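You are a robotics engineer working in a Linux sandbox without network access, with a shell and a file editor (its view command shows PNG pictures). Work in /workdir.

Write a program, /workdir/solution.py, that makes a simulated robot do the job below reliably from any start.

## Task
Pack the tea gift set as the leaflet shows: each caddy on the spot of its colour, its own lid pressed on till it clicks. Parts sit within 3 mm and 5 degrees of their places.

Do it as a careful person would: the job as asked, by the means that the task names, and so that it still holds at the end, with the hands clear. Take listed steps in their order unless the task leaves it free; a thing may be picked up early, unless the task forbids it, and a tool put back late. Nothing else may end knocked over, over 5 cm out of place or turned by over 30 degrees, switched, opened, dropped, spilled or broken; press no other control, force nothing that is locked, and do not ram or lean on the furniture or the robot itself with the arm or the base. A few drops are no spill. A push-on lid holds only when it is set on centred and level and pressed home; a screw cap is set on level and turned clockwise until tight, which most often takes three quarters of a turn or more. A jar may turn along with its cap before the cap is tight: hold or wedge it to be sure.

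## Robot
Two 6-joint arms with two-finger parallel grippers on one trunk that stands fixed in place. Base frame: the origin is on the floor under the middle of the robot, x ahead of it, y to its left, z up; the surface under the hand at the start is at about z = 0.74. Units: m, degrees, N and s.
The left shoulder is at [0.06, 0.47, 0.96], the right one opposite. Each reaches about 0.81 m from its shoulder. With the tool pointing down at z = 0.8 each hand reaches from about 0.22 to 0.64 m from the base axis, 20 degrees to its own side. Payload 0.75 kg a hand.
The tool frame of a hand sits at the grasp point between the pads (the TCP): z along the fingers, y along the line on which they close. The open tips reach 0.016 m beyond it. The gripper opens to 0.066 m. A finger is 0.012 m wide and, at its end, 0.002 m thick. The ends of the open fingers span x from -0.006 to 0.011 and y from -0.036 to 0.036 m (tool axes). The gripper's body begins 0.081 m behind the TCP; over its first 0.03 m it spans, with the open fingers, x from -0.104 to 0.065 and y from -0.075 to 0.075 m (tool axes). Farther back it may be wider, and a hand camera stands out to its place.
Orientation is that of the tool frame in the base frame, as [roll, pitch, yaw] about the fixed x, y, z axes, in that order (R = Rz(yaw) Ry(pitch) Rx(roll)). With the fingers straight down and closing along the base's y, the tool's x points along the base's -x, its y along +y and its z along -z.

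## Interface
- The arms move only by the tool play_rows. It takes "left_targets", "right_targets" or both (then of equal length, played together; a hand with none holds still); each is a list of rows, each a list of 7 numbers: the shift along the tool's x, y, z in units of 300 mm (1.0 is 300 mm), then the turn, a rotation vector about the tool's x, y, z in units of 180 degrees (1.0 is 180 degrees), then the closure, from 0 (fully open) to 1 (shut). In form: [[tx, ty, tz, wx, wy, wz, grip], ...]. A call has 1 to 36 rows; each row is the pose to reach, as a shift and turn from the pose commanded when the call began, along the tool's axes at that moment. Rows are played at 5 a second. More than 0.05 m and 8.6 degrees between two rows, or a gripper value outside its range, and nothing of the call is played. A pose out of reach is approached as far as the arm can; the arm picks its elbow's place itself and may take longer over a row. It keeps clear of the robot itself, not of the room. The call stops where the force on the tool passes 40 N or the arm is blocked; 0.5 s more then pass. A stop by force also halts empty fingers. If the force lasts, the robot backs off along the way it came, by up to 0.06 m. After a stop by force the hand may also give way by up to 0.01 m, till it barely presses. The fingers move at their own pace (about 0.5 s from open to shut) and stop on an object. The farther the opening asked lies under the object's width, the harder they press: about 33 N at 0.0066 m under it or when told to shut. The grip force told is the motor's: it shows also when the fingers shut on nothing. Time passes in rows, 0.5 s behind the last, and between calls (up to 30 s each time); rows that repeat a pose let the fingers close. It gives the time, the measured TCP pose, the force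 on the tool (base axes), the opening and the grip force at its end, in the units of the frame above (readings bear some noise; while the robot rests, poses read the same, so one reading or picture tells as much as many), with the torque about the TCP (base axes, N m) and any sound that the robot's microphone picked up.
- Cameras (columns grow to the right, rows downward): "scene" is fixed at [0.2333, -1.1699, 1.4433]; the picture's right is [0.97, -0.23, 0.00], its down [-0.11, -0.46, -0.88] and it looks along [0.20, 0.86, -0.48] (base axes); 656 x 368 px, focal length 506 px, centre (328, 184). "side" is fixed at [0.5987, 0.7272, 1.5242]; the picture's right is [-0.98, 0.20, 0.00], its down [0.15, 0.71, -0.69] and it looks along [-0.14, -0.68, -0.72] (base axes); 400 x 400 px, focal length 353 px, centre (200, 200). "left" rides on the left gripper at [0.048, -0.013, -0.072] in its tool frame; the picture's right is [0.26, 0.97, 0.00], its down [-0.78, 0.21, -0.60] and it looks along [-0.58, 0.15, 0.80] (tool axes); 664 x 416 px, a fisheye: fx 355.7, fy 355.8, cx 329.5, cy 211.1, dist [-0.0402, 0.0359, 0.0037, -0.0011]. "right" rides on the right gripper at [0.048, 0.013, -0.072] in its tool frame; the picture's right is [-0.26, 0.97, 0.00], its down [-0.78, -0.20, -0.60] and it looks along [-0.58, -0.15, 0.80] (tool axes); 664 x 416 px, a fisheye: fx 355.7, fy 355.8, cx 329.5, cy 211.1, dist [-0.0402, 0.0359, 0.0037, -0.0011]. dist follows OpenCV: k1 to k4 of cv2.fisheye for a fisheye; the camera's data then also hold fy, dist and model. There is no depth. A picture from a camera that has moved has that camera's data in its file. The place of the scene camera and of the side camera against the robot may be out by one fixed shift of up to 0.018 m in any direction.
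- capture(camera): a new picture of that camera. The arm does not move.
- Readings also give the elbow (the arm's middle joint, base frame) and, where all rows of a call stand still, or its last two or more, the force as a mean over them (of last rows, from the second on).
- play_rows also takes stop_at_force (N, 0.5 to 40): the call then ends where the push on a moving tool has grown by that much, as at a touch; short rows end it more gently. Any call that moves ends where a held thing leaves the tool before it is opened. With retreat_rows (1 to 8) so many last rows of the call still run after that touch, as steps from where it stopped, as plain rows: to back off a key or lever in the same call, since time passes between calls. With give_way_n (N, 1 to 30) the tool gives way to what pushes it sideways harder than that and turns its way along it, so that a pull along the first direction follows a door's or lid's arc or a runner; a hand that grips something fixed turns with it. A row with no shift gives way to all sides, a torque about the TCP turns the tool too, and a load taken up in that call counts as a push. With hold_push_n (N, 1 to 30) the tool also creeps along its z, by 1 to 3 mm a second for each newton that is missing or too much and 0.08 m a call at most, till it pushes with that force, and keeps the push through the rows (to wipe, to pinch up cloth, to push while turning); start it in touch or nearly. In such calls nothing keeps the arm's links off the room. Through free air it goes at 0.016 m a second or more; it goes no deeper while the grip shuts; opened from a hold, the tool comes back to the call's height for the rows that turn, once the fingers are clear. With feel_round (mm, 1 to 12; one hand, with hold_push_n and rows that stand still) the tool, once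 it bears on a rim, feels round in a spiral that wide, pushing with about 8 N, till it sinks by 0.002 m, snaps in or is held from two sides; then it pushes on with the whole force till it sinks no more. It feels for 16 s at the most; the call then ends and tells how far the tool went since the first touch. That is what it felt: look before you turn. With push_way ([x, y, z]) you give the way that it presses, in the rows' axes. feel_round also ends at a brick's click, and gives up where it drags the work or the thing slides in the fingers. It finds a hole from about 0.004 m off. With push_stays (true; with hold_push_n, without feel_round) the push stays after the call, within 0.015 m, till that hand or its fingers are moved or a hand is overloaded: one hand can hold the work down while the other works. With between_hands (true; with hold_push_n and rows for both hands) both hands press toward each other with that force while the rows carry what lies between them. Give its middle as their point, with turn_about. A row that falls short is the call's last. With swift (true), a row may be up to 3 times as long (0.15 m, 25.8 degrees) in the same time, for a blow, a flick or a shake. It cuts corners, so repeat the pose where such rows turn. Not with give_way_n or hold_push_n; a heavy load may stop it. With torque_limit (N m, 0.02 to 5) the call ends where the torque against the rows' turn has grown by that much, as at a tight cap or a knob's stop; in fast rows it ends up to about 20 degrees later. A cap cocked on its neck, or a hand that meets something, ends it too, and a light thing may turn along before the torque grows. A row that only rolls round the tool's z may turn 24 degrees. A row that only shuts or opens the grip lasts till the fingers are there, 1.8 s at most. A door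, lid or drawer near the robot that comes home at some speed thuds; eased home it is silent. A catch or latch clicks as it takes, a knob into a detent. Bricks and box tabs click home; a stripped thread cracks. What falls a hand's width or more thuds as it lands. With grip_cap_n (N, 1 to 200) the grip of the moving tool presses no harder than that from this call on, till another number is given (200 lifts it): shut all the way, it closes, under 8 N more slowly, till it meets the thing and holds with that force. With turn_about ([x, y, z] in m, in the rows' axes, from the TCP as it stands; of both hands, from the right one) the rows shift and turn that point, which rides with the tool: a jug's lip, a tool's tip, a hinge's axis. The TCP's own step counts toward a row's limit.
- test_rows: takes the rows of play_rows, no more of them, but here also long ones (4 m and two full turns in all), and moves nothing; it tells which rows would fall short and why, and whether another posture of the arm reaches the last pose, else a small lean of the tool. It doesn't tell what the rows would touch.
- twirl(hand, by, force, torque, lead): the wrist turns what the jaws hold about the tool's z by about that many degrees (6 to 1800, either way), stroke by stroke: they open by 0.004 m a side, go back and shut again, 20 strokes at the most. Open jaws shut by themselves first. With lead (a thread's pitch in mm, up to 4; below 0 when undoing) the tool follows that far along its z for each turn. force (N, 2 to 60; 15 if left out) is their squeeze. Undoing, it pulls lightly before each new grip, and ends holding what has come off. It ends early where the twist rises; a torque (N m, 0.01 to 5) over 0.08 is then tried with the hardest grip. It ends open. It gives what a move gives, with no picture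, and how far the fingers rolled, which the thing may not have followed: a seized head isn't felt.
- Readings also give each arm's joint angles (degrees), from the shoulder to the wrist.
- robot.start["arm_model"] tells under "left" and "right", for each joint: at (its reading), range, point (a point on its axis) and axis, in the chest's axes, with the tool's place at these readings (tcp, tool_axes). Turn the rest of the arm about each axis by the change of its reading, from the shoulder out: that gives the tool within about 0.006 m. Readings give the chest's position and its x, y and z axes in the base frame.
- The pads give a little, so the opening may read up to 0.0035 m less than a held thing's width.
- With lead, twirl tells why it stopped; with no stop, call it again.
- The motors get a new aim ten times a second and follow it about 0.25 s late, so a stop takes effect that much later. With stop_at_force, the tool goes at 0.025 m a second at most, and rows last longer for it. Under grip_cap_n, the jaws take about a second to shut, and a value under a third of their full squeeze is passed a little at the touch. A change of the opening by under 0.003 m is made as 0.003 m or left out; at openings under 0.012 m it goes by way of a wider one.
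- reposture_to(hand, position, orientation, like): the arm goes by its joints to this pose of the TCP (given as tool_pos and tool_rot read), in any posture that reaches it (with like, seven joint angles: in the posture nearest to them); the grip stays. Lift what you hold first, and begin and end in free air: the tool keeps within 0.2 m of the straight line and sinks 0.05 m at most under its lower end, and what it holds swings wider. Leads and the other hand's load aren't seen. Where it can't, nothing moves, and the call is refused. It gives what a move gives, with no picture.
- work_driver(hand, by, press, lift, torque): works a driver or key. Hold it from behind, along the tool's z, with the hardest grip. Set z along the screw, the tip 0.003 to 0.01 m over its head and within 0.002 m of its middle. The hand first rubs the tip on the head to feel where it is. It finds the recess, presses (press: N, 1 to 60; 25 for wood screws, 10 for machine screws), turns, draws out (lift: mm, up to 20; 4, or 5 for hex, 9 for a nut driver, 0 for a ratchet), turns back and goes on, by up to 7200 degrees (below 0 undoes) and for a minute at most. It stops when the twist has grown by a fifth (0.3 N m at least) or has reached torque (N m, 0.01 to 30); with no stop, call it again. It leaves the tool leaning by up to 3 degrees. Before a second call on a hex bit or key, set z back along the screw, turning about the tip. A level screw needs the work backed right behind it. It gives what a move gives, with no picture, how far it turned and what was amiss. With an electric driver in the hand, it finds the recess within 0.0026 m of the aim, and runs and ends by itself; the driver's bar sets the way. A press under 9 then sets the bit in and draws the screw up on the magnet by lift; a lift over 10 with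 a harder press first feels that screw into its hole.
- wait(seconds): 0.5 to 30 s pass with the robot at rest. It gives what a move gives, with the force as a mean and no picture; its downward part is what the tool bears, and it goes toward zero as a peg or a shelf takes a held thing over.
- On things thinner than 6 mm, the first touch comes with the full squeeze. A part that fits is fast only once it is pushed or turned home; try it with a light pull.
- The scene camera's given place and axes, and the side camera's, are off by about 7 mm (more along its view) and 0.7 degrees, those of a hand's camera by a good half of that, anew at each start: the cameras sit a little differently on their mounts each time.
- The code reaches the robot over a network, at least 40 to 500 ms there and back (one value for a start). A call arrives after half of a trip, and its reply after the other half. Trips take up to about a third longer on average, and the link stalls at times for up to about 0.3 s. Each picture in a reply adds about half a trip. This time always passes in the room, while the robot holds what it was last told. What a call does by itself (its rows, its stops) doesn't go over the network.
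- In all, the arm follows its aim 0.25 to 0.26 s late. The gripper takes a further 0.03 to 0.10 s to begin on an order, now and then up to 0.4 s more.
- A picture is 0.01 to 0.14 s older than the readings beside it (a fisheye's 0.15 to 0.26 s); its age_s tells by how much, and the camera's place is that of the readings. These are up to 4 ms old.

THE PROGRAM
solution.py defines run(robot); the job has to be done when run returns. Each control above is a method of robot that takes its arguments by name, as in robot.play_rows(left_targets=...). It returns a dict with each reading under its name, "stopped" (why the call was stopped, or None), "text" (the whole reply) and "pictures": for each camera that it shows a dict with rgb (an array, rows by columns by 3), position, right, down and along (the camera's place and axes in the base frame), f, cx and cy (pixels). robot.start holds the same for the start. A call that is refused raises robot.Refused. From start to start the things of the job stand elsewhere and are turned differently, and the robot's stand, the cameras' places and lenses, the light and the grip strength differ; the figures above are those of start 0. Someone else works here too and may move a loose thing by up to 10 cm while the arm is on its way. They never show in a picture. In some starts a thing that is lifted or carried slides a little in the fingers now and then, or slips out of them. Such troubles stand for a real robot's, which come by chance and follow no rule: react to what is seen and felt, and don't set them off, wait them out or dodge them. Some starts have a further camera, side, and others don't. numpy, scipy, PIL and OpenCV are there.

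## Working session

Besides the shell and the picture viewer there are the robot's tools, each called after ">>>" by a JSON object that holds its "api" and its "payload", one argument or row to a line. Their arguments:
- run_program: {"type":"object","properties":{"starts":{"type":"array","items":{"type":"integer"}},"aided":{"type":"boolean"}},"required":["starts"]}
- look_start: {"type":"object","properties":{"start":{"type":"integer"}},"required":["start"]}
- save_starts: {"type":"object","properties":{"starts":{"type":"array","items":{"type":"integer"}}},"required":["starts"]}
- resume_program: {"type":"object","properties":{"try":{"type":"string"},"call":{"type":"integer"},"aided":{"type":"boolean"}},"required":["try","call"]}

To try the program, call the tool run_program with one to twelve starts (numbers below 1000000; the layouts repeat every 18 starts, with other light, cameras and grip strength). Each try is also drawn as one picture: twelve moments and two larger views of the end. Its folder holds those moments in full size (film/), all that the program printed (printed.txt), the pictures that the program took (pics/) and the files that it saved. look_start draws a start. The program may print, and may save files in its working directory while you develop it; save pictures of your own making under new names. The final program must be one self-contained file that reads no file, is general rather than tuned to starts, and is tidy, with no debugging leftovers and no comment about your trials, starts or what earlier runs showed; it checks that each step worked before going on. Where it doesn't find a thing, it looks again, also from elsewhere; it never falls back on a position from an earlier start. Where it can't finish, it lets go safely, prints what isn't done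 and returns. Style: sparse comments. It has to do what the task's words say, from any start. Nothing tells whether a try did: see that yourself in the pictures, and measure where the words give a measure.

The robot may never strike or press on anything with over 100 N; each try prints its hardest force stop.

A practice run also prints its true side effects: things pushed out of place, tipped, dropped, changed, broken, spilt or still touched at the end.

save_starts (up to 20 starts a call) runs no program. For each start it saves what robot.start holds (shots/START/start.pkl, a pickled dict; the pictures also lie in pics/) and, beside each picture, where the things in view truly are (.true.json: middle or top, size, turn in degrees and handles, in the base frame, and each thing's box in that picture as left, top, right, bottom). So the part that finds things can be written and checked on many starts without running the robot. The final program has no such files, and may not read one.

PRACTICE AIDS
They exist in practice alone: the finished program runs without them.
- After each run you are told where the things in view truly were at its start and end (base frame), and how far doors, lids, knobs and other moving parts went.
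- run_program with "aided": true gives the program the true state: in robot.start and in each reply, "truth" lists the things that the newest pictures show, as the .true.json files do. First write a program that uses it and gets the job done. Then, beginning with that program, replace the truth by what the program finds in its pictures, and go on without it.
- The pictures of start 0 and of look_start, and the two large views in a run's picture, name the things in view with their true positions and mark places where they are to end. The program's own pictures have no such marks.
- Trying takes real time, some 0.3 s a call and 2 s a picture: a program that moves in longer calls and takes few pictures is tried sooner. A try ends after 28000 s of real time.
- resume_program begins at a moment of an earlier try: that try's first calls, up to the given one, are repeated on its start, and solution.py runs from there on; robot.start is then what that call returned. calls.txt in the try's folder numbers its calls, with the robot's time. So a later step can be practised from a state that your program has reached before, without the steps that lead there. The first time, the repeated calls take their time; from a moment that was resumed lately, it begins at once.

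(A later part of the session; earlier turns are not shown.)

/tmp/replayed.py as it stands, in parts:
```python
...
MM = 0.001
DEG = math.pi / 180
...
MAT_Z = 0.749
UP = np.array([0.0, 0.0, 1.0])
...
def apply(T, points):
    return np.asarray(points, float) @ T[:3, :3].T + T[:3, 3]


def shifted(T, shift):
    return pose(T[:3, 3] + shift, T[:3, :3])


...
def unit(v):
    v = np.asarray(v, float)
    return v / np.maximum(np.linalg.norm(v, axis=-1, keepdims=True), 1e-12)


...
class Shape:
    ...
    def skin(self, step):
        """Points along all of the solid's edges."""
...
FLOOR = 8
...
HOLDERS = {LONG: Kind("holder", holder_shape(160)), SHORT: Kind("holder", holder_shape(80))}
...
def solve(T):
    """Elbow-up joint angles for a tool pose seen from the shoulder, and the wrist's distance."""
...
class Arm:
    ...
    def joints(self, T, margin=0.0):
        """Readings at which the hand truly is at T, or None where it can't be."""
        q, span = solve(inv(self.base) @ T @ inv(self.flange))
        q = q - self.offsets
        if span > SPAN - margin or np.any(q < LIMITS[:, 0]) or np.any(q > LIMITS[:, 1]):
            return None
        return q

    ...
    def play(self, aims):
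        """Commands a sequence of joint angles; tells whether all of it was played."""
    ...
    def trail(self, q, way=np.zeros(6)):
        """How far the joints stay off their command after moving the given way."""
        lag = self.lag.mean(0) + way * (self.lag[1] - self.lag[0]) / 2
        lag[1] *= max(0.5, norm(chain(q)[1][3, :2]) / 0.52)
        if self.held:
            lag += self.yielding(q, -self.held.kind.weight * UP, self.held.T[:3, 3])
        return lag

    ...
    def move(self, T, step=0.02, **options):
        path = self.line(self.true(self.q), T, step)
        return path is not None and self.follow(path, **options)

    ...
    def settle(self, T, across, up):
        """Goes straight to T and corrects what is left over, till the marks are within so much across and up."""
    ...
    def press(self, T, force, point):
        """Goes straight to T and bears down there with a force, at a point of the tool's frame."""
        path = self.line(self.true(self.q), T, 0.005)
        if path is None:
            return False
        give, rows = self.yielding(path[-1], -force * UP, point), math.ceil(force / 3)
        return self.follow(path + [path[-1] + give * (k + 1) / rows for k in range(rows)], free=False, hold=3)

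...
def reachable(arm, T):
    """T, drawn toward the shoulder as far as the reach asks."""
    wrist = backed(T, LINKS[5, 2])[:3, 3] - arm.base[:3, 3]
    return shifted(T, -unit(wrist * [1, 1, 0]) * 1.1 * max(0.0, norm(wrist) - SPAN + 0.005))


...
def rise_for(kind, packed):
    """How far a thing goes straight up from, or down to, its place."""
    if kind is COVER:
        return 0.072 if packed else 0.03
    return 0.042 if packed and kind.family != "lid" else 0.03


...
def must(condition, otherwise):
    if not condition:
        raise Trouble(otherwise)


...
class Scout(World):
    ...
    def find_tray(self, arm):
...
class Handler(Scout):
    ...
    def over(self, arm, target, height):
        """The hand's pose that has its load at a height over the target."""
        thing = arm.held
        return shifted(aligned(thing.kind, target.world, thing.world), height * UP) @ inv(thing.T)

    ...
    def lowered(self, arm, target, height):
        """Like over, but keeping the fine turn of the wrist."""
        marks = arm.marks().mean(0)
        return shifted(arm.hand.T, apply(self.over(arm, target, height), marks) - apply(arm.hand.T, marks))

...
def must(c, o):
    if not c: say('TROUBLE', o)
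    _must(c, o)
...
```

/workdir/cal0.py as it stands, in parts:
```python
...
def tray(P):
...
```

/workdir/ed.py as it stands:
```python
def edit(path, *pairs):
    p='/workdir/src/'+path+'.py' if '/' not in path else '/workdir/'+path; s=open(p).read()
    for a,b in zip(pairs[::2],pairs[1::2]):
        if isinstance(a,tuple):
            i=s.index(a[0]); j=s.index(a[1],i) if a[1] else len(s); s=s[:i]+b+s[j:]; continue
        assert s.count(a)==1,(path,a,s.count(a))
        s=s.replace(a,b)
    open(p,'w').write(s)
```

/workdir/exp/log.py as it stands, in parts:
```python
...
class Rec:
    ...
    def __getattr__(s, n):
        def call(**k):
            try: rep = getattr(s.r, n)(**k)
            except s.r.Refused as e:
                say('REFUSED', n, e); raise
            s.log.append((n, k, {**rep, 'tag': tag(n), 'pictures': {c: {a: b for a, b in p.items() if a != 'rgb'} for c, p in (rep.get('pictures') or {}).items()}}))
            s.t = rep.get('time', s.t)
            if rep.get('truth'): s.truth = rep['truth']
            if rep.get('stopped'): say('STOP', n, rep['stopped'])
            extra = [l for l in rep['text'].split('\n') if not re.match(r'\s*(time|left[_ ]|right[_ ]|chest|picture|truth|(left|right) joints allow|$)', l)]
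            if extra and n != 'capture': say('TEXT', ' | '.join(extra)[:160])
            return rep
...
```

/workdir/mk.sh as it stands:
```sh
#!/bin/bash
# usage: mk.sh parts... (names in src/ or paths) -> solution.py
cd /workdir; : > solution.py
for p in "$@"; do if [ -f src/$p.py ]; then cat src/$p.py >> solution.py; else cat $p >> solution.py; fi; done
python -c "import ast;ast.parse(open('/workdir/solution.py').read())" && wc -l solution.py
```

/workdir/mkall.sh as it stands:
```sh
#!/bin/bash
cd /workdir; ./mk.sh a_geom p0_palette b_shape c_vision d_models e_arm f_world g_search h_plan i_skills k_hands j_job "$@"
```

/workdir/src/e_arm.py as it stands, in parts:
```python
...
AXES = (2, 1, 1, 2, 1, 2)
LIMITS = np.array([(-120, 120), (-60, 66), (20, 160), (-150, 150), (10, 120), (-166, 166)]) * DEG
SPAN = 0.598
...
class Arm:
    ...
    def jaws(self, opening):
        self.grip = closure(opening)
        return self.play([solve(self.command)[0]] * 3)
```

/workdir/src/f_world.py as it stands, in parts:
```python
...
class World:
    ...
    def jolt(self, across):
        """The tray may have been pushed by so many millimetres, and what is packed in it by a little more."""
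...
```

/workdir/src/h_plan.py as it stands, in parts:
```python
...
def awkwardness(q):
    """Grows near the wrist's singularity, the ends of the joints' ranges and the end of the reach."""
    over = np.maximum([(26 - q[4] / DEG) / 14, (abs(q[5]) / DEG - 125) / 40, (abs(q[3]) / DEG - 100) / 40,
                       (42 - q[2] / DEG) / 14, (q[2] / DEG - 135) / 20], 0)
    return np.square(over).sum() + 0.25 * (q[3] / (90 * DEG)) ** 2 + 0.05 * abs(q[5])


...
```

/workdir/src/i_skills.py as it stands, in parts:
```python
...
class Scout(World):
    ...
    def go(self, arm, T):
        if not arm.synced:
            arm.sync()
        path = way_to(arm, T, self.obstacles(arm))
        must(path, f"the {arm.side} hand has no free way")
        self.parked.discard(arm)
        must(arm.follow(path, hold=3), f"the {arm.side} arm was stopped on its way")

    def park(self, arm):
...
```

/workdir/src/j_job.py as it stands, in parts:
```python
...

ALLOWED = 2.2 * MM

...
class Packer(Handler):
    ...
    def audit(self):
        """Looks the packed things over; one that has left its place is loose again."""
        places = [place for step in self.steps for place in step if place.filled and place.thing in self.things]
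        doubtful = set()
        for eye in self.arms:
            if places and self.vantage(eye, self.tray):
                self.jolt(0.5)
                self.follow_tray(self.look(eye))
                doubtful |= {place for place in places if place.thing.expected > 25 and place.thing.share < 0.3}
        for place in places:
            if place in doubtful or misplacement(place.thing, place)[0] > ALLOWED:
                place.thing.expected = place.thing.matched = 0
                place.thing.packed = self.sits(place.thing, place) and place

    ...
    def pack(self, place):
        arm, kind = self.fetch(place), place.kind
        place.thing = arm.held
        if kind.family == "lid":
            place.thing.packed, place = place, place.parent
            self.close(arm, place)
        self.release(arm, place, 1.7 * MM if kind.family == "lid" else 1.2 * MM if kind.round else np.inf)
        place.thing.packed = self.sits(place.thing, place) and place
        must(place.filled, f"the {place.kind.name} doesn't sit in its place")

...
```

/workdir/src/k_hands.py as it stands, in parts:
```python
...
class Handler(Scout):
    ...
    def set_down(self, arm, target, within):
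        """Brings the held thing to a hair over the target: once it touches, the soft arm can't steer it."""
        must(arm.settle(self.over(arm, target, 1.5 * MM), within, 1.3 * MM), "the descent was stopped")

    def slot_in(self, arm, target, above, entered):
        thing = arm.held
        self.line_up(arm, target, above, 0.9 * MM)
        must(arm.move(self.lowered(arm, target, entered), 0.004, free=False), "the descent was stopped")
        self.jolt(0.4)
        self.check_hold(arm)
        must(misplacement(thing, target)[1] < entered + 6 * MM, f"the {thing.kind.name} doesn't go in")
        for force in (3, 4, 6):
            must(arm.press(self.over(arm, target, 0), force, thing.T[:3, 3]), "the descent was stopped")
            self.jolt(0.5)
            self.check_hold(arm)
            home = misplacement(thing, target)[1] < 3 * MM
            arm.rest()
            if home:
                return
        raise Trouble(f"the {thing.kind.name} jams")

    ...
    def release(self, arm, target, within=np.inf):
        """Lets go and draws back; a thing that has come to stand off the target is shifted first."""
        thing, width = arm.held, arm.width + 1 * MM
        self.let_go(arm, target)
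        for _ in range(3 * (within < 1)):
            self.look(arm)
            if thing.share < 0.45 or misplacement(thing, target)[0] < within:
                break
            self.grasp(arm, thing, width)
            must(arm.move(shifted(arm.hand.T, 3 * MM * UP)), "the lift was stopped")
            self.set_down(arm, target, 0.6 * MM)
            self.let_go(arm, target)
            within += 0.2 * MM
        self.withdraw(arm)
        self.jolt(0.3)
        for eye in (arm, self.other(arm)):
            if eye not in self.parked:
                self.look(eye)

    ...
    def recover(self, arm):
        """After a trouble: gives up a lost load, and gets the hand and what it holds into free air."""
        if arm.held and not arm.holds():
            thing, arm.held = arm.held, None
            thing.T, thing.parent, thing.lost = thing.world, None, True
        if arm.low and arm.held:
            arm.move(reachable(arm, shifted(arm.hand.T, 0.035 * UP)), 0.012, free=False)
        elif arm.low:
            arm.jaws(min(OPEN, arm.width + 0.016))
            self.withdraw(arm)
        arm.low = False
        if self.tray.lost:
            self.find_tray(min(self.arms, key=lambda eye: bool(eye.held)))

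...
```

```bash
cd /workdir; export OMP_NUM_THREADS=1; python - <<'E'
from ed import edit
edit('e_arm', "(-60, 66)", "(-60, 67)",
 "        return self.play([solve(self.command)[0]] * 3)", "        return self.play([self.q - self.trail(self.q)] * 3)")
edit('h_plan', "(42 - q[2] / DEG) / 14, (q[2] / DEG - 135) / 20], 0)", "(42 - q[2] / DEG) / 14, (q[2] / DEG - 135) / 20, (q[1] / DEG - 58) / 9], 0)")
edit('k_hands',
 "self.over(arm, target, 1.5 * MM), within, 1.3 * MM)", "self.over(arm, target, 2.1 * MM), within, 1.3 * MM)",
 ("        for force in (3, 4, 6):", "            self.jolt(0.5)\n            self.check_hold"),
"""        for force in (3, 5, 9, 14):
            hand = self.over(arm, target, 0)
            if arm.joints(hand) is None:
                hand = self.lowered(arm, target, 0)
            if thing.kind in HOLDERS:
                # Rubbing at its far end, a divider would swing in the fingers and wedge.
                hand = shifted(hand, 1 * MM * unit((hand[:3, 3] - thing.centre) * [1, 1, 0]))
            must(arm.press(hand, force, thing.T[:3, 3]), "the descent was stopped")
""",
 "        for _ in range(3 * (within < 1)):", "        for _ in range(4 * (within < 1)):",
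 """            must(arm.move(shifted(arm.hand.T, 3 * MM * UP)), "the lift was stopped")""",
 """            must(arm.settle(shifted(arm.hand.T, 3 * MM * UP), 3 * MM, 1.8 * MM), "the lift was stopped")""",
 """        if arm.low and arm.held:
            arm.move(reachable(arm, shifted(arm.hand.T, 0.035 * UP)), 0.012, free=False)
""",
"""        if not arm.synced:
            self.jolt(3)
        if arm.low and arm.held:
            lowest = apply(arm.held.world, arm.held.shape.skin(0.05))[:, 2].min()
            rise = max(0.02, MAT_Z + FLOOR * MM + rise_for(arm.held.kind, True) - lowest)
            arm.settle(reachable(arm, shifted(arm.hand.T, rise * UP)), 6 * MM, 5 * MM)
""")
edit('j_job', "ALLOWED = 2.2 * MM", "ALLOWED = 2.0 * MM",
 """1.7 * MM if kind.family == "lid" else 1.2 * MM if kind.round else np.inf""", """1.2 * MM if kind.round else np.inf""")
E
grep -n "def jolt" -A8 src/f_world.py; (python t20.py 0 1 2 3 4 5 6 7 8 > /tmp/a.txt &  python t20.py 9 10 11 12 13 14 15 16 17 > /tmp/b.txt; wait); cat /tmp/a.txt /tmp/b.txt | cut -c1-330
```

```text
55:    def jolt(self, across):
56-        """The tray may have been pushed by so many millimetres, and what is packed in it by a little more."""
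57-        G = np.zeros((len(self.cov), 6))
58-        for thing in self.things:
59-            if thing is self.tray or thing.packed:
60-                G[self.slots[thing]] = carrying(thing.T[:3, 3] - self.tray.T[:3, 3])
61-                self.loosen(thing, thing.kind.round * spread(0.4, 0.4, 0, 0, 0, 0))
62-        self.cov += G @ spread(across, across, 0, 0, 0, across / 3) @ G.T
63-
0 div:r20(0.8) div:r20(0.7) div:l20(0.5) div:r10(0.4) cad:l35(0.6) cad:l0(1.8)r28(0.3) cad:l20(0.2) cad:l0(1.7)r20(0.2) lid:l35(0.9) lid:l47(1.5) lid:l20(0.2) cup:l20(0.2) cup:l35(0.7) cup:l10(0.2) cup:l0(1.7)r20(0.2) cov:r31(0.7) [6s 0.5]
1 div:r10(0.5) div:r28(0.9) div:r10(0.4) div:r0(0.3) cad:l28(0.5) cad:l41(1.9) cad:l0(1.7)r20(0.2) cad:l0(1.7)r20(0.2) lid:l28(0.4) lid:l41(0.9) lid:l0(1.9)r20(0.3) cup:l35(2.1)l20(0.2) cup:l28(0.3) cup:r10(0.1) cup:r10(0.1) cov:r21(0.4) [8s 0.7]
2 div:r20(0.8) div:r20(0.7) div:l20(0.5) div:r10(0.4) cad:l35(0.6) cad:l0(1.8)r28(0.3) cad:l20(0.2) cad:r28(0.3) lid:l35(0.6) lid:l47(1.5) lid:l20(0.2) cup:l20(0.3) cup:l35(0.7) cup:l10(0.1) cup:l10(1.7)r20(0.2) cov:r31(0.7) [6s 0.5]
3 div:r28(1.7) div:r35(1.3) div:l28(0.9) div:r20(0.5) cad:l47(1.2) cad:l0(2.1)r35(0.6) cad:l35(0.5) cad:l0(1.8)r28(0.3) lid:l47(1.2) lid:l0(2.1)r35(0.6) lid:l35(0.6) cup:l28(0.5) cup:l41(1.5) cup:l130(3.8)l41(2.2)l20(0.2) cup:r35(0.7) cov:r39(1.1) [7s 0.8]
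4 div:r10(1.0) div:r20(0.7) div:l20(0.5) div:r10(0.4) cad:l35(0.6) cad:l0(1.8)r28(0.3) cad:l20(0.2) cad:r20(0.2) lid:l35(0.6) lid:l47(1.8) lid:l20(0.2) cup:l20(0.2) cup:l35(0.6) cup:l10(0.1) cup:r35(0.7) cov:r31(0.7) [7s 0.6]
5 div:r20(0.8) div:r20(0.7) div:l20(0.5) div:r10(0.4) cad:l35(0.7) cad:l0(1.8)r28(0.3) cad:l20(0.2) cad:l0(1.7)r20(0.2) lid:l35(0.7) lid:r28(0.3) lid:l20(0.2) cup:l20(0.2) cup:l35(0.7) cup:l10(0.1) cup:r28(0.3) cov:r31(0.7) [9s 0.7]
6 div:r0(0.4) div:r10(0.6) div:r0(0.3) div:r0(0.3) cad:l41(0.8) cad:l0(1.7)r20(0.2) cad:r10(0.1) cad:r20(0.3) lid:l41(0.8) lid:l0(1.7)r20(0.2) lid:l0(1.5)r10(0.0) cup:l28(0.3) cup:r28(0.6) cup:l35(2.0)r10(0.1) cup:r10(0.1) cov:r15(0.3) [13s 0.9]
7 div:r20(0.7) div:r28(0.8) div:r10(0.5) div:r0(0.4) cad:l53(2.5) cad:l10(2.0)r28(0.5) cad:r20(0.2) cad:r41(1.3) lid:l53(1.9) lid:l10(1.9)r28(0.4) lid:l10(1.7)r20(0.2) cup:r35(0.5) cup:l20(1.8)r20(0.2) cup:r20(0.2) cup:l41(2.4)r10(0.1) cov:r21(0.4) [9s 0.5]
8 div:r20(0.8) div:r20(0.7) div:l20(0.5) div:r10(0.4) cad:l35(0.6) cad:l0(1.9)r28(0.3) cad:l20(0.2) cad:l0(1.7)r20(0.2) lid:l35(0.6) lid:l47(1.3) lid:l20(0.2) cup:l20(0.2) cup:l35(0.6) cup:l10(0.1) cup:r35(0.8) cov:r31(0.6) [8s 0.6]
9 div:r10(1.1) div:r20(0.7) div:l20(0.5) div:r10(0.4) cad:l35(0.6) cad:r28(0.3) cad:l20(0.2) cad:l0(1.7)r20(0.2) lid:l35(0.8) lid:l45(1.8) lid:l20(0.2) cup:l20(0.2) cup:l35(0.7) cup:l41(2.2)l10(0.1) cup:l20(1.7)r10(0.1) cov:r31(0.7) [8s 0.6]
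10 div:r20(0.8) div:r20(0.7) div:l20(0.5) div:r10(0.4) cad:l35(0.6) cad:l0(1.8)r28(0.3) cad:l20(0.2) cad:l0(1.7)r20(0.2) lid:l35(0.6) lid:l47(1.6) lid:l20(0.2) cup:l20(0.2) cup:l35(0.7) cup:l10(0.1) cup:l0(1.7)r20(0.2) cov:r31(0.8) [8s 0.7]
11 div:r0(0.4) div:r10(0.6) div:r0(0.3) div:r0(0.3) cad:r28(0.4) cad:l0(1.7)r20(0.2) cad:l20(1.7)r10(0.1) cad:l10(1.6)r0(0.1) lid:l41(0.8) lid:l10(1.7)r20(0.2) lid:r41(1.3) cup:l28(0.3) cup:l41(1.3) cup:l20(1.7)r10(0.1) cup:r10(0.1) cov:r15(0.2) [10s 0.7]
12 div:r20(0.8) div:r20(0.7) div:l20(0.5) div:r10(0.4) cad:l35(0.6) cad:l0(1.8)r28(0.3) cad:l20(0.2) cad:l0(1.7)r20(0.2) lid:l35(0.6) lid:l47(1.6) lid:l20(0.2) cup:l20(0.2) cup:l35(0.7) cup:l10(0.1) cup:l0(1.7)r20(0.2) cov:r31(0.7) [7s 0.5]
13 div:r20(0.8) div:r20(0.7) div:l20(0.5) div:r10(0.4) cad:l35(0.8) cad:l0(1.8)r28(0.3) cad:l20(0.2) cad:l0(1.7)r20(0.2) lid:l35(0.6) lid:l47(1.3) lid:l20(0.3) cup:l20(0.2) cup:l35(0.7) cup:l20(0.2) cup:r28(0.5) cov:r31(0.7) [8s 0.5]
14 div:r20(0.8) div:r20(0.7) div:l20(0.5) div:r10(0.4) cad:l35(0.6) cad:l0(1.8)r28(0.3) cad:l20(0.2) cad:r35(0.6) lid:l35(0.6) lid:l47(1.5) lid:l20(0.2) cup:l20(0.3) cup:l35(0.7) cup:l10(0.1) cup:l0(1.7)r20(0.2) cov:r31(0.6) [8s 0.6]
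15 div:r20(0.8) div:r20(0.7) div:l20(0.5) div:r10(0.4) cad:l35(0.6) cad:r28(0.3) cad:l20(0.2) cad:l0(1.7)r20(0.2) lid:l35(0.6) lid:l47(1.4) lid:l20(0.2) cup:l20(0.2) cup:l35(0.7) cup:l47(2.3)l10(0.1) cup:l10(1.7)r20(0.2) cov:r31(0.6) [9s 0.8]
16 div:r28(1.7) div:r35(1.3) div:l28(0.9) div:r20(0.5) cad:l47(1.2) cad:l0(2.1)r35(0.6) cad:l35(0.5) cad:l10(1.9)r28(0.3) lid:l41(1.2) lid:l0(2.1)r35(0.6) lid:l35(0.6) cup:l28(0.5) cup:l41(1.4) cup:l20(0.2) cup:r35(0.6) cov:r39(1.1) [9s 0.6]
17 div:r41(3.0) div:l35(1.2) div:r35(1.0) div:l20(0.5) cad:l47(1.4) cad:l35(0.7) cad:l0(2.0)r35(0.5) cad:l28(0.4) lid:l47(1.3) lid:l35(0.6) lid:l28(0.4) cup:l35(0.7) cup:l20(0.2) cup:r35(0.9) cup:l35(2.1)l10(0.1) cov:r46(2.2) [8s 0.8]
```

```bash
cd /workdir; export OMP_NUM_THREADS=1; python - <<'E'
from ed import edit
edit('k_hands', "        if self.tray.lost:\n            self.find_tray(min", "        if self.tray and self.tray.lost:\n            self.find_tray(min")
edit('./exp/log.py', "(time|left[_ ]|", "(time|stops so far|left[_ ]|")
E
./mkall.sh exp/log.py
```

```text
2262 solution.py
```

>>> {"api": "run_program", "payload": {
  "starts": [208,209,210,211,212,213,214,215,217,219]
}}

```text
start 208: the program ran to its end; ended at 1310 s after 619 calls; force stops 0; side effects: none; picture: runs/023_start208/film.png
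truly, at the start (base frame, m): long divider middle [0.485, -0.22, 0.765], turned 0.0 degrees; short divider middle [0.33, -0.02, 0.765], turned -90.0 degrees; short divider middle [0.37, -0.02, 0.765], turned -90.0 degrees; short divider middle [0.41, -0.02, 0.765], turned -90.0 degrees; green tea caddy middle [0.651, 0.332, 0.778], turned -41.0 degrees; tea cup middle [0.662, 0.236, 0.773], turned 81.0 degrees; blue tea caddy middle [0.355, 0.122, 0.778], turned -80.0 degrees; tea cup middle [0.637, 0.424, 0.773], turned -153.0 degrees; orange tea caddy middle [0.518, 0.192, 0.778], turned 57.0 degrees; tea cup middle [0.408, 0.219, 0.773], turned 35.0 degrees; black tea caddy middle [0.307, 0.289, 0.778], turned -119.0 degrees; tea cup middle [0.326, 0.207, 0.773], turned 85.0 degrees; case cover middle [0.479, -0.442, 0.803], turned -136.0 degrees; green caddy lid middle [0.553, 0.365, 0.756], turned -45.0 degrees; blue caddy lid middle [0.445, 0.437, 0.754], turned 30.0 degrees; orange caddy lid middle [0.406, 0.328, 0.756], turned -13.0 degrees
truly, at the end (base frame, m): long divider middle [0.539, -0.02, 0.773], turned 90.0 degrees; short divider middle [0.539, -0.086, 0.773], turned 180.0 degrees; short divider middle [0.539, 0.045, 0.773], turned 0.0 degrees; short divider middle [0.538, -0.021, 0.773], turned 180.0 degrees; green tea caddy middle [0.572, 0.078, 0.786], turned -72.0 degrees; tea cup middle [0.506, 0.078, 0.781], turned 51.0 degrees; blue tea caddy middle [0.572, 0.011, 0.786], turned -93.0 degrees; tea cup middle [0.506, -0.12, 0.781], turned 132.0 degrees; orange tea caddy middle [0.571, -0.053, 0.786], turned 28.0 degrees; tea cup middle [0.506, 0.013, 0.781], turned 50.0 degrees; black tea caddy middle [0.571, -0.119, 0.786], turned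 -134.0 degrees; tea cup middle [0.506, -0.053, 0.781], turned 178.0 degrees; case cover middle [0.539, -0.02, 0.811], turned 90.0 degrees; green caddy lid middle [0.572, 0.078, 0.812], turned -76.0 degrees; blue caddy lid middle [0.572, 0.011, 0.812], turned -88.0 degrees; orange caddy lid middle [0.571, -0.053, 0.812], turned 33.0 degrees

start 209: the program ran to its end; ended at 1365 s after 637 calls; force stops 0; side effects: none; picture: runs/023_start209/film.png
truly, at the start (base frame, m): long divider middle [0.485, -0.32, 0.765], turned 0.0 degrees; short divider middle [0.33, -0.12, 0.765], turned -90.0 degrees; short divider middle [0.37, -0.12, 0.765], turned -90.0 degrees; short divider middle [0.41, -0.12, 0.765], turned -90.0 degrees; green tea caddy middle [0.413, 0.025, 0.778], turned -19.0 degrees; tea cup middle [0.633, 0.08, 0.773], turned -106.0 degrees; blue tea caddy middle [0.496, 0.185, 0.778], turned 118.0 degrees; tea cup middle [0.546, 0.069, 0.773], turned -176.0 degrees; orange tea caddy middle [0.613, 0.166, 0.778], turned 3.0 degrees; tea cup middle [0.604, 0.259, 0.773], turned -74.0 degrees; black tea caddy middle [0.398, 0.344, 0.775], turned -133.0 degrees; tea cup middle [0.336, 0.029, 0.773], turned 78.0 degrees; case cover middle [0.513, -0.507, 0.803], turned 141.0 degrees; green caddy lid middle [0.505, 0.342, 0.753], turned 136.0 degrees; blue caddy lid middle [0.525, 0.265, 0.756], turned 90.0 degrees; orange caddy lid middle [0.377, 0.163, 0.756], turned 6.0 degrees
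truly, at the end (base frame, m): long divider middle [0.539, -0.12, 0.773], turned 90.0 degrees; short divider middle [0.538, -0.186, 0.773], turned 180.0 degrees; short divider middle [0.538, -0.12, 0.773], turned 180.0 degrees; short divider middle [0.539, -0.054, 0.773], turned 180.0 degrees; green tea caddy middle [0.572, -0.021, 0.786], turned -19.0 degrees; tea cup middle [0.506, -0.153, 0.781], turned -121.0 degrees; blue tea caddy middle [0.572, -0.087, 0.786], turned 88.0 degrees; tea cup middle [0.506, -0.021, 0.781], turned -177.0 degrees; orange tea caddy middle [0.571, -0.152, 0.786], turned -45.0 degrees; tea cup middle [0.506, -0.219, 0.781], turned 136.0 degrees; black tea caddy middle [0.572, -0.219, 0.786], turned 136.0 degrees; tea cup middle [0.506, -0.087, 0.781], turned 63.0 degrees; case cover middle [0.538, -0.121, 0.811], turned -90.0 degrees; green caddy lid middle [0.572, -0.021, 0.812], turned -1.0 degrees; blue caddy lid middle [0.572, -0.087, 0.812], turned 15.0 degrees; orange caddy lid middle [0.571, -0.152, 0.812], turned 48.0 degrees

start 210: the program ran to its end; ended at 1366 s after 587 calls; force stops 0; side effects: none; picture: runs/023_start210/film.png
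truly, at the start (base frame, m): long divider middle [0.485, -0.22, 0.765], turned 0.0 degrees; short divider middle [0.33, -0.02, 0.765], turned -90.0 degrees; short divider middle [0.37, -0.02, 0.765], turned -90.0 degrees; short divider middle [0.41, -0.02, 0.765], turned -90.0 degrees; green tea caddy middle [0.656, 0.356, 0.778], turned 60.0 degrees; tea cup middle [0.61, 0.45, 0.765], turned -96.0 degrees; blue tea caddy middle [0.553, 0.289, 0.778], turned 54.0 degrees; tea cup middle [0.527, 0.185, 0.773], turned -102.0 degrees; orange tea caddy middle [0.452, 0.265, 0.778], turned -33.0 degrees; tea cup middle [0.414, 0.173, 0.773], turned -118.0 degrees; black tea caddy middle [0.326, 0.263, 0.778], turned 17.0 degrees; tea cup middle [0.325, 0.18, 0.773], turned 154.0 degrees; case cover middle [0.536, -0.415, 0.803], turned -42.0 degrees; green caddy lid middle [0.505, 0.442, 0.753], turned 28.0 degrees; blue caddy lid middle [0.525, 0.365, 0.756], turned 90.0 degrees; orange caddy lid middle [0.421, 0.388, 0.756], turned -86.0 degrees
truly, at the end (base frame, m): long divider middle [0.539, -0.02, 0.773], turned 90.0 degrees; short divider middle [0.539, -0.086, 0.773], turned 180.0 degrees; short divider middle [0.539, 0.046, 0.773], turned 0.0 degrees; short divider middle [0.538, -0.021, 0.773], turned 180.0 degrees; green tea caddy middle [0.573, 0.079, 0.786], turned 30.0 degrees; tea cup middle [0.506, -0.119, 0.781], turned -153.0 degrees; blue tea caddy middle [0.572, 0.013, 0.786], turned -73.0 degrees; tea cup middle [0.506, 0.013, 0.781], turned -118.0 degrees; orange tea caddy middle [0.572, -0.053, 0.786], turned -65.0 degrees; tea cup middle [0.506, -0.053, 0.781], turned -29.0 degrees; black tea caddy middle [0.572, -0.119, 0.786], turned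 2.0 degrees; tea cup middle [0.507, 0.079, 0.781], turned 153.0 degrees; case cover middle [0.54, -0.021, 0.811], turned 90.0 degrees; green caddy lid middle [0.573, 0.079, 0.812], turned -63.0 degrees; blue caddy lid middle [0.572, 0.013, 0.812], turned -33.0 degrees; orange caddy lid middle [0.572, -0.053, 0.812], turned -43.0 degrees

start 211: the program ran to its end; ended at 803 s after 314 calls; force stops 0; side effects: none; picture: runs/023_start211/film.png
truly, at the start (base frame, m): long divider middle [0.485, -0.22, 0.765], turned 0.0 degrees; short divider middle [0.33, -0.02, 0.765], turned -90.0 degrees; short divider middle [0.37, -0.02, 0.765], turned -90.0 degrees; short divider middle [0.41, -0.02, 0.765], turned -90.0 degrees; green tea caddy middle [0.56, 0.265, 0.778], turned 151.0 degrees; tea cup middle [0.658, 0.287, 0.773], turned 82.0 degrees; blue tea caddy middle [0.324, 0.376, 0.778], turned -159.0 degrees; tea cup middle [0.489, 0.19, 0.773], turned -92.0 degrees; orange tea caddy middle [0.413, 0.428, 0.778], turned 84.0 degrees; tea cup middle [0.41, 0.117, 0.773], turned -18.0 degrees; black tea caddy middle [0.336, 0.275, 0.778], turned -15.0 degrees; tea cup middle [0.346, 0.199, 0.773], turned -29.0 degrees; case cover middle [0.466, -0.427, 0.803], turned -59.0 degrees; green caddy lid middle [0.641, 0.181, 0.756], turned 68.0 degrees; blue caddy lid middle [0.53, 0.41, 0.756], turned -104.0 degrees; orange caddy lid middle [0.62, 0.449, 0.752], turned -151.0 degrees
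truly, at the end (base frame, m): long divider middle [0.538, -0.021, 0.773], turned 90.0 degrees; short divider middle [0.538, -0.087, 0.773], turned 180.0 degrees; short divider middle [0.538, 0.045, 0.773], turned 0.0 degrees; short divider middle [0.538, -0.021, 0.773], turned 180.0 degrees; green tea caddy middle [0.571, 0.079, 0.786], turned 121.0 degrees; tea cup middle [0.658, 0.287, 0.773], turned 82.0 degrees; blue tea caddy middle [0.472, 0.237, 0.773], turned 127.0 degrees; tea cup middle [0.489, 0.189, 0.773], turned -88.0 degrees; orange tea caddy middle [0.571, -0.054, 0.786], turned -36.0 degrees; tea cup middle [0.41, 0.117, 0.773], turned -18.0 degrees; black tea caddy middle [0.571, -0.12, 0.786], turned -55.0 degrees; tea cup middle [0.346, 0.199, 0.773], turned -29.0 degrees; case cover middle [0.466, -0.427, 0.803], turned -59.0 degrees; green caddy lid middle [0.641, 0.181, 0.756], turned 68.0 degrees; blue caddy lid middle [0.53, 0.41, 0.756], turned -104.0 degrees; orange caddy lid middle [0.62, 0.45, 0.752], turned -151.0 degrees
Stopped, as there is no way to pack the blue caddy. Not packed: blue caddy, green lid, blue lid, orange lid, black lid, cup, cup, cup, cup, cover

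start 212: the program ran to its end; ended at 1225 s after 577 calls; force stops 0; side effects: none; picture: runs/023_start212/film.png
truly, at the start (base frame, m): long divider middle [0.485, -0.22, 0.765], turned 0.0 degrees; short divider middle [0.33, -0.02, 0.765], turned -90.0 degrees; short divider middle [0.37, -0.02, 0.765], turned -90.0 degrees; short divider middle [0.41, -0.02, 0.765], turned -90.0 degrees; green tea caddy middle [0.641, 0.274, 0.778], turned -20.0 degrees; tea cup middle [0.53, 0.45, 0.764], turned 21.0 degrees; blue tea caddy middle [0.452, 0.21, 0.778], turned 71.0 degrees; tea cup middle [0.551, 0.18, 0.773], turned 14.0 degrees; orange tea caddy middle [0.417, 0.451, 0.774], turned 65.0 degrees; tea cup middle [0.362, 0.308, 0.773], turned 159.0 degrees; black tea caddy middle [0.368, 0.16, 0.778], turned 21.0 degrees; tea cup middle [0.454, 0.297, 0.773], turned 86.0 degrees; case cover middle [0.541, -0.379, 0.803], turned -165.0 degrees; green caddy lid middle [0.657, 0.418, 0.754], turned -88.0 degrees; blue caddy lid middle [0.538, 0.25, 0.756], turned 1.0 degrees; orange caddy lid middle [0.445, 0.365, 0.756], turned 90.0 degrees
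truly, at the end (base frame, m): long divider middle [0.538, -0.02, 0.773], turned 90.0 degrees; short divider middle [0.538, -0.087, 0.773], turned 180.0 degrees; short divider middle [0.538, 0.046, 0.773], turned 0.0 degrees; short divider middle [0.538, -0.021, 0.773], turned 180.0 degrees; green tea caddy middle [0.572, 0.079, 0.786], turned -50.0 degrees; tea cup middle [0.506, -0.12, 0.781], turned -41.0 degrees; blue tea caddy middle [0.572, 0.014, 0.786], turned 161.0 degrees; tea cup middle [0.506, 0.012, 0.781], turned -1.0 degrees; orange tea caddy middle [0.572, -0.054, 0.786], turned -10.0 degrees; tea cup middle [0.506, 0.078, 0.781], turned 145.0 degrees; black tea caddy middle [0.572, -0.119, 0.786], turned 6.0 degrees; tea cup middle [0.506, -0.054, 0.781], turned 161.0 degrees; case cover middle [0.539, -0.021, 0.811], turned -90.0 degrees; green caddy lid middle [0.572, 0.079, 0.812], turned -134.0 degrees; blue caddy lid middle [0.572, 0.014, 0.812], turned 77.0 degrees; orange caddy lid middle [0.572, -0.054, 0.812], turned 135.0 degrees

start 213: the program ran to its end; ended at 1100 s after 516 calls; force stops 0; side effects: none; picture: runs/023_start213/film.png
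truly, at the start (base frame, m): long divider middle [0.485, -0.22, 0.765], turned 0.0 degrees; short divider middle [0.33, -0.02, 0.765], turned -90.0 degrees; short divider middle [0.37, -0.02, 0.765], turned -90.0 degrees; short divider middle [0.41, -0.02, 0.765], turned -90.0 degrees; green tea caddy middle [0.626, 0.309, 0.778], turned 163.0 degrees; tea cup middle [0.605, 0.195, 0.773], turned -90.0 degrees; blue tea caddy middle [0.45, 0.285, 0.778], turned -174.0 degrees; tea cup middle [0.6, 0.474, 0.764], turned -10.0 degrees; orange tea caddy middle [0.309, 0.127, 0.778], turned 97.0 degrees; tea cup middle [0.445, 0.195, 0.773], turned -90.0 degrees; black tea caddy middle [0.351, 0.301, 0.778], turned -6.0 degrees; tea cup middle [0.365, 0.195, 0.773], turned -90.0 degrees; case cover middle [0.584, -0.363, 0.803], turned 176.0 degrees; green caddy lid middle [0.624, 0.392, 0.756], turned -88.0 degrees; blue caddy lid middle [0.525, 0.365, 0.756], turned 90.0 degrees; orange caddy lid middle [0.524, 0.219, 0.756], turned -157.0 degrees
truly, at the end (base frame, m): long divider middle [0.538, -0.02, 0.773], turned 90.0 degrees; short divider middle [0.538, -0.087, 0.773], turned 180.0 degrees; short divider middle [0.538, 0.046, 0.773], turned 0.0 degrees; short divider middle [0.538, -0.02, 0.773], turned 180.0 degrees; green tea caddy middle [0.572, 0.078, 0.786], turned 133.0 degrees; tea cup middle [0.506, -0.053, 0.781], turned -105.0 degrees; blue tea caddy middle [0.572, 0.013, 0.786], turned -100.0 degrees; tea cup middle [0.505, -0.119, 0.781], turned 140.0 degrees; orange tea caddy middle [0.573, -0.053, 0.786], turned 66.0 degrees; tea cup middle [0.506, 0.013, 0.781], turned -75.0 degrees; black tea caddy middle [0.571, -0.119, 0.786],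 turned -51.0 degrees; tea cup middle [0.505, 0.079, 0.781], turned -90.0 degrees; case cover middle [0.539, -0.021, 0.811], turned -90.0 degrees; green caddy lid middle [0.572, 0.078, 0.812], turned -119.0 degrees; blue caddy lid middle [0.572, 0.013, 0.812], turned 148.0 degrees; orange caddy lid middle [0.573, -0.053, 0.812], turned -84.0 degrees

start 214: the program ran to its end; ended at 1304 s after 641 calls; force stops 0; side effects: none; picture: runs/023_start214/film.png
truly, at the start (base frame, m): long divider middle [0.535, -0.22, 0.765], turned 0.0 degrees; short divider middle [0.38, -0.02, 0.765], turned -90.0 degrees; short divider middle [0.42, -0.02, 0.765], turned -90.0 degrees; short divider middle [0.46, -0.02, 0.765], turned -90.0 degrees; green tea caddy middle [0.688, 0.271, 0.778], turned -74.0 degrees; tea cup middle [0.575, 0.317, 0.773], turned -65.0 degrees; blue tea caddy middle [0.554, 0.446, 0.774], turned -139.0 degrees; tea cup middle [0.693, 0.166, 0.773], turned 19.0 degrees; orange tea caddy middle [0.486, 0.205, 0.778], turned -94.0 degrees; tea cup middle [0.407, 0.123, 0.773], turned 32.0 degrees; black tea caddy middle [0.641, 0.448, 0.774], turned 34.0 degrees; tea cup middle [0.399, 0.243, 0.773], turned -140.0 degrees; case cover middle [0.538, -0.4, 0.803], turned 172.0 degrees; green caddy lid middle [0.655, 0.365, 0.756], turned 90.0 degrees; blue caddy lid middle [0.383, 0.436, 0.755], turned 96.0 degrees; orange caddy lid middle [0.493, 0.335, 0.756], turned 128.0 degrees
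truly, at the end (base frame, m): long divider middle [0.589, -0.021, 0.773], turned 90.0 degrees; short divider middle [0.588, -0.087, 0.773], turned 180.0 degrees; short divider middle [0.589, 0.045, 0.773], turned 0.0 degrees; short divider middle [0.588, -0.021, 0.773], turned 180.0 degrees; green tea caddy middle [0.622, 0.078, 0.786], turned -105.0 degrees; tea cup middle [0.556, -0.12, 0.781], turned -110.0 degrees; blue tea caddy middle [0.621, 0.014, 0.786], turned 72.0 degrees; tea cup middle [0.556, -0.052, 0.781], turned -1.0 degrees; orange tea caddy middle [0.623, -0.053, 0.786], turned -124.0 degrees; tea cup middle [0.556, 0.013, 0.781], turned 2.0 degrees; black tea caddy middle [0.62, -0.12, 0.786], turned -42.0 degrees; tea cup middle [0.557, 0.078, 0.781], turned -170.0 degrees; case cover middle [0.588, -0.021, 0.811], turned -90.0 degrees; green caddy lid middle [0.622, 0.078, 0.812], turned 45.0 degrees; blue caddy lid middle [0.621, 0.014, 0.812], turned -24.0 degrees; orange caddy lid middle [0.623, -0.053, 0.812], turned 72.0 degrees

start 215: the program ran to its end; ended at 1410 s after 656 calls; force stops 0; side effects: none; picture: runs/023_start215/film.png
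truly, at the start (base frame, m): long divider middle [0.535, -0.17, 0.765], turned 0.0 degrees; short divider middle [0.38, 0.03, 0.765], turned -90.0 degrees; short divider middle [0.42, 0.03, 0.765], turned -90.0 degrees; short divider middle [0.46, 0.03, 0.765], turned -90.0 degrees; green tea caddy middle [0.535, 0.245, 0.778], turned -110.0 degrees; tea cup middle [0.669, 0.286, 0.773], turned -15.0 degrees; blue tea caddy middle [0.575, 0.33, 0.778], turned -90.0 degrees; tea cup middle [0.368, 0.166, 0.773], turned 103.0 degrees; orange tea caddy middle [0.483, 0.323, 0.778], turned -162.0 degrees; tea cup middle [0.471, 0.532, 0.764], turned 179.0 degrees; black tea caddy middle [0.363, 0.356, 0.778], turned 161.0 degrees; tea cup middle [0.415, 0.245, 0.773], turned -90.0 degrees; case cover middle [0.507, -0.379, 0.803], turned -136.0 degrees; green caddy lid middle [0.594, 0.423, 0.756], turned 71.0 degrees; blue caddy lid middle [0.696, 0.486, 0.753], turned -35.0 degrees; orange caddy lid middle [0.506, 0.405, 0.756], turned 58.0 degrees
truly, at the end (base frame, m): long divider middle [0.589, 0.03, 0.773], turned 90.0 degrees; short divider middle [0.589, 0.096, 0.773], turned 0.0 degrees; short divider middle [0.589, -0.036, 0.773], turned 180.0 degrees; short divider middle [0.589, 0.03, 0.773], turned 0.0 degrees; green tea caddy middle [0.623, 0.128, 0.786], turned -109.0 degrees; tea cup middle [0.556, -0.069, 0.781], turned -60.0 degrees; blue tea caddy middle [0.622, 0.063, 0.786], turned -33.0 degrees; tea cup middle [0.556, -0.003, 0.781], turned 9.0 degrees; orange tea caddy middle [0.623, -0.003, 0.786], turned 93.0 degrees; tea cup middle [0.556, 0.129, 0.781], turned -36.0 degrees; black tea caddy middle [0.621, -0.07, 0.786], turned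 112.0 degrees; tea cup middle [0.557, 0.062, 0.781], turned -75.0 degrees; case cover middle [0.589, 0.029, 0.811], turned -90.0 degrees; green caddy lid middle [0.623, 0.128, 0.812], turned 41.0 degrees; blue caddy lid middle [0.622, 0.063, 0.812], turned -96.0 degrees; orange caddy lid middle [0.623, -0.003, 0.812], turned -77.0 degrees

start 217: the program ran to its end; ended at 1188 s after 551 calls; force stops 0; side effects: none; picture: runs/023_start217/film.png
truly, at the start (base frame, m): long divider middle [0.485, -0.27, 0.765], turned 0.0 degrees; short divider middle [0.33, -0.07, 0.765], turned -90.0 degrees; short divider middle [0.37, -0.07, 0.765], turned -90.0 degrees; short divider middle [0.41, -0.07, 0.765], turned -90.0 degrees; green tea caddy middle [0.445, 0.267, 0.778], turned 146.0 degrees; tea cup middle [0.603, 0.164, 0.773], turned 12.0 degrees; blue tea caddy middle [0.679, 0.299, 0.775], turned -165.0 degrees; tea cup middle [0.399, 0.438, 0.763], turned -15.0 degrees; orange tea caddy middle [0.441, 0.151, 0.778], turned -26.0 degrees; tea cup middle [0.381, 0.043, 0.773], turned 75.0 degrees; black tea caddy middle [0.321, 0.222, 0.778], turned -15.0 degrees; tea cup middle [0.345, -0.186, 0.773], turned 54.0 degrees; case cover middle [0.518, -0.457, 0.803], turned 172.0 degrees; green caddy lid middle [0.534, 0.313, 0.756], turned -122.0 degrees; blue caddy lid middle [0.466, 0.4, 0.752], turned -1.0 degrees; orange caddy lid middle [0.579, 0.395, 0.753], turned 111.0 degrees
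truly, at the end (base frame, m): long divider middle [0.539, -0.07, 0.773], turned 90.0 degrees; short divider middle [0.539, -0.136, 0.773], turned 180.0 degrees; short divider middle [0.539, -0.07, 0.773], turned 180.0 degrees; short divider middle [0.539, -0.004, 0.773], turned 0.0 degrees; green tea caddy middle [0.573, 0.03, 0.786], turned 87.0 degrees; tea cup middle [0.507, 0.028, 0.781], turned -3.0 degrees; blue tea caddy middle [0.573, -0.037, 0.786], turned 165.0 degrees; tea cup middle [0.506, -0.169, 0.781], turned -152.0 degrees; orange tea caddy middle [0.572, -0.102, 0.786], turned -25.0 degrees; tea cup middle [0.507, -0.037, 0.781], turned 61.0 degrees; black tea caddy middle [0.572, -0.168, 0.786], turned -30.0 degrees; tea cup middle [0.507, -0.104, 0.781], turned 70.0 degrees; case cover middle [0.54, -0.07, 0.811], turned -90.0 degrees; green caddy lid middle [0.573, 0.03, 0.812], turned 179.0 degrees; blue caddy lid middle [0.573, -0.037, 0.812], turned -134.0 degrees; orange caddy lid middle [0.572, -0.102, 0.812], turned -117.0 degrees

start 219: the program ran to its end; ended at 1557 s after 681 calls; force stops 0; side effects: none; picture: runs/023_start219/film.png
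truly, at the start (base frame, m): long divider middle [0.535, -0.22, 0.765], turned 0.0 degrees; short divider middle [0.38, -0.02, 0.765], turned -90.0 degrees; short divider middle [0.42, -0.02, 0.765], turned -90.0 degrees; short divider middle [0.46, -0.02, 0.765], turned -90.0 degrees; green tea caddy middle [0.692, 0.453, 0.773], turned -26.0 degrees; tea cup middle [0.764, 0.34, 0.763], turned -106.0 degrees; blue tea caddy middle [0.605, 0.446, 0.774], turned -66.0 degrees; tea cup middle [0.642, 0.176, 0.773], turned 141.0 degrees; orange tea caddy middle [0.491, 0.296, 0.778], turned 14.0 degrees; tea cup middle [0.36, 0.16, 0.773], turned -115.0 degrees; black tea caddy middle [0.574, 0.275, 0.778], turned -62.0 degrees; tea cup middle [0.377, 0.263, 0.773], turned 159.0 degrees; case cover middle [0.527, -0.434, 0.803], turned -74.0 degrees; green caddy lid middle [0.657, 0.262, 0.756], turned 3.0 degrees; blue caddy lid middle [0.442, 0.107, 0.756], turned -39.0 degrees; orange caddy lid middle [0.468, 0.399, 0.756], turned 165.0 degrees
truly, at the end (base frame, m): long divider middle [0.588, -0.02, 0.773], turned 90.0 degrees; short divider middle [0.587, -0.087, 0.773], turned 180.0 degrees; short divider middle [0.587, 0.046, 0.773], turned 0.0 degrees; short divider middle [0.587, -0.021, 0.773], turned 180.0 degrees; green tea caddy middle [0.622, 0.078, 0.786], turned -87.0 degrees; tea cup middle [0.555, -0.119, 0.781], turned 143.0 degrees; blue tea caddy middle [0.622, 0.013, 0.786], turned 159.0 degrees; tea cup middle [0.555, 0.013, 0.781], turned 126.0 degrees; orange tea caddy middle [0.622, -0.054, 0.786], turned -32.0 degrees; tea cup middle [0.555, -0.053, 0.781], turned -130.0 degrees; black tea caddy middle [0.621, -0.119, 0.786],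 turned -92.0 degrees; tea cup middle [0.555, 0.079, 0.781], turned 115.0 degrees; case cover middle [0.587, -0.021, 0.811], turned 90.0 degrees; green caddy lid middle [0.622, 0.078, 0.812], turned -27.0 degrees; blue caddy lid middle [0.622, 0.013, 0.812], turned -98.0 degrees; orange caddy lid middle [0.622, -0.054, 0.812], turned 104.0 degrees
```

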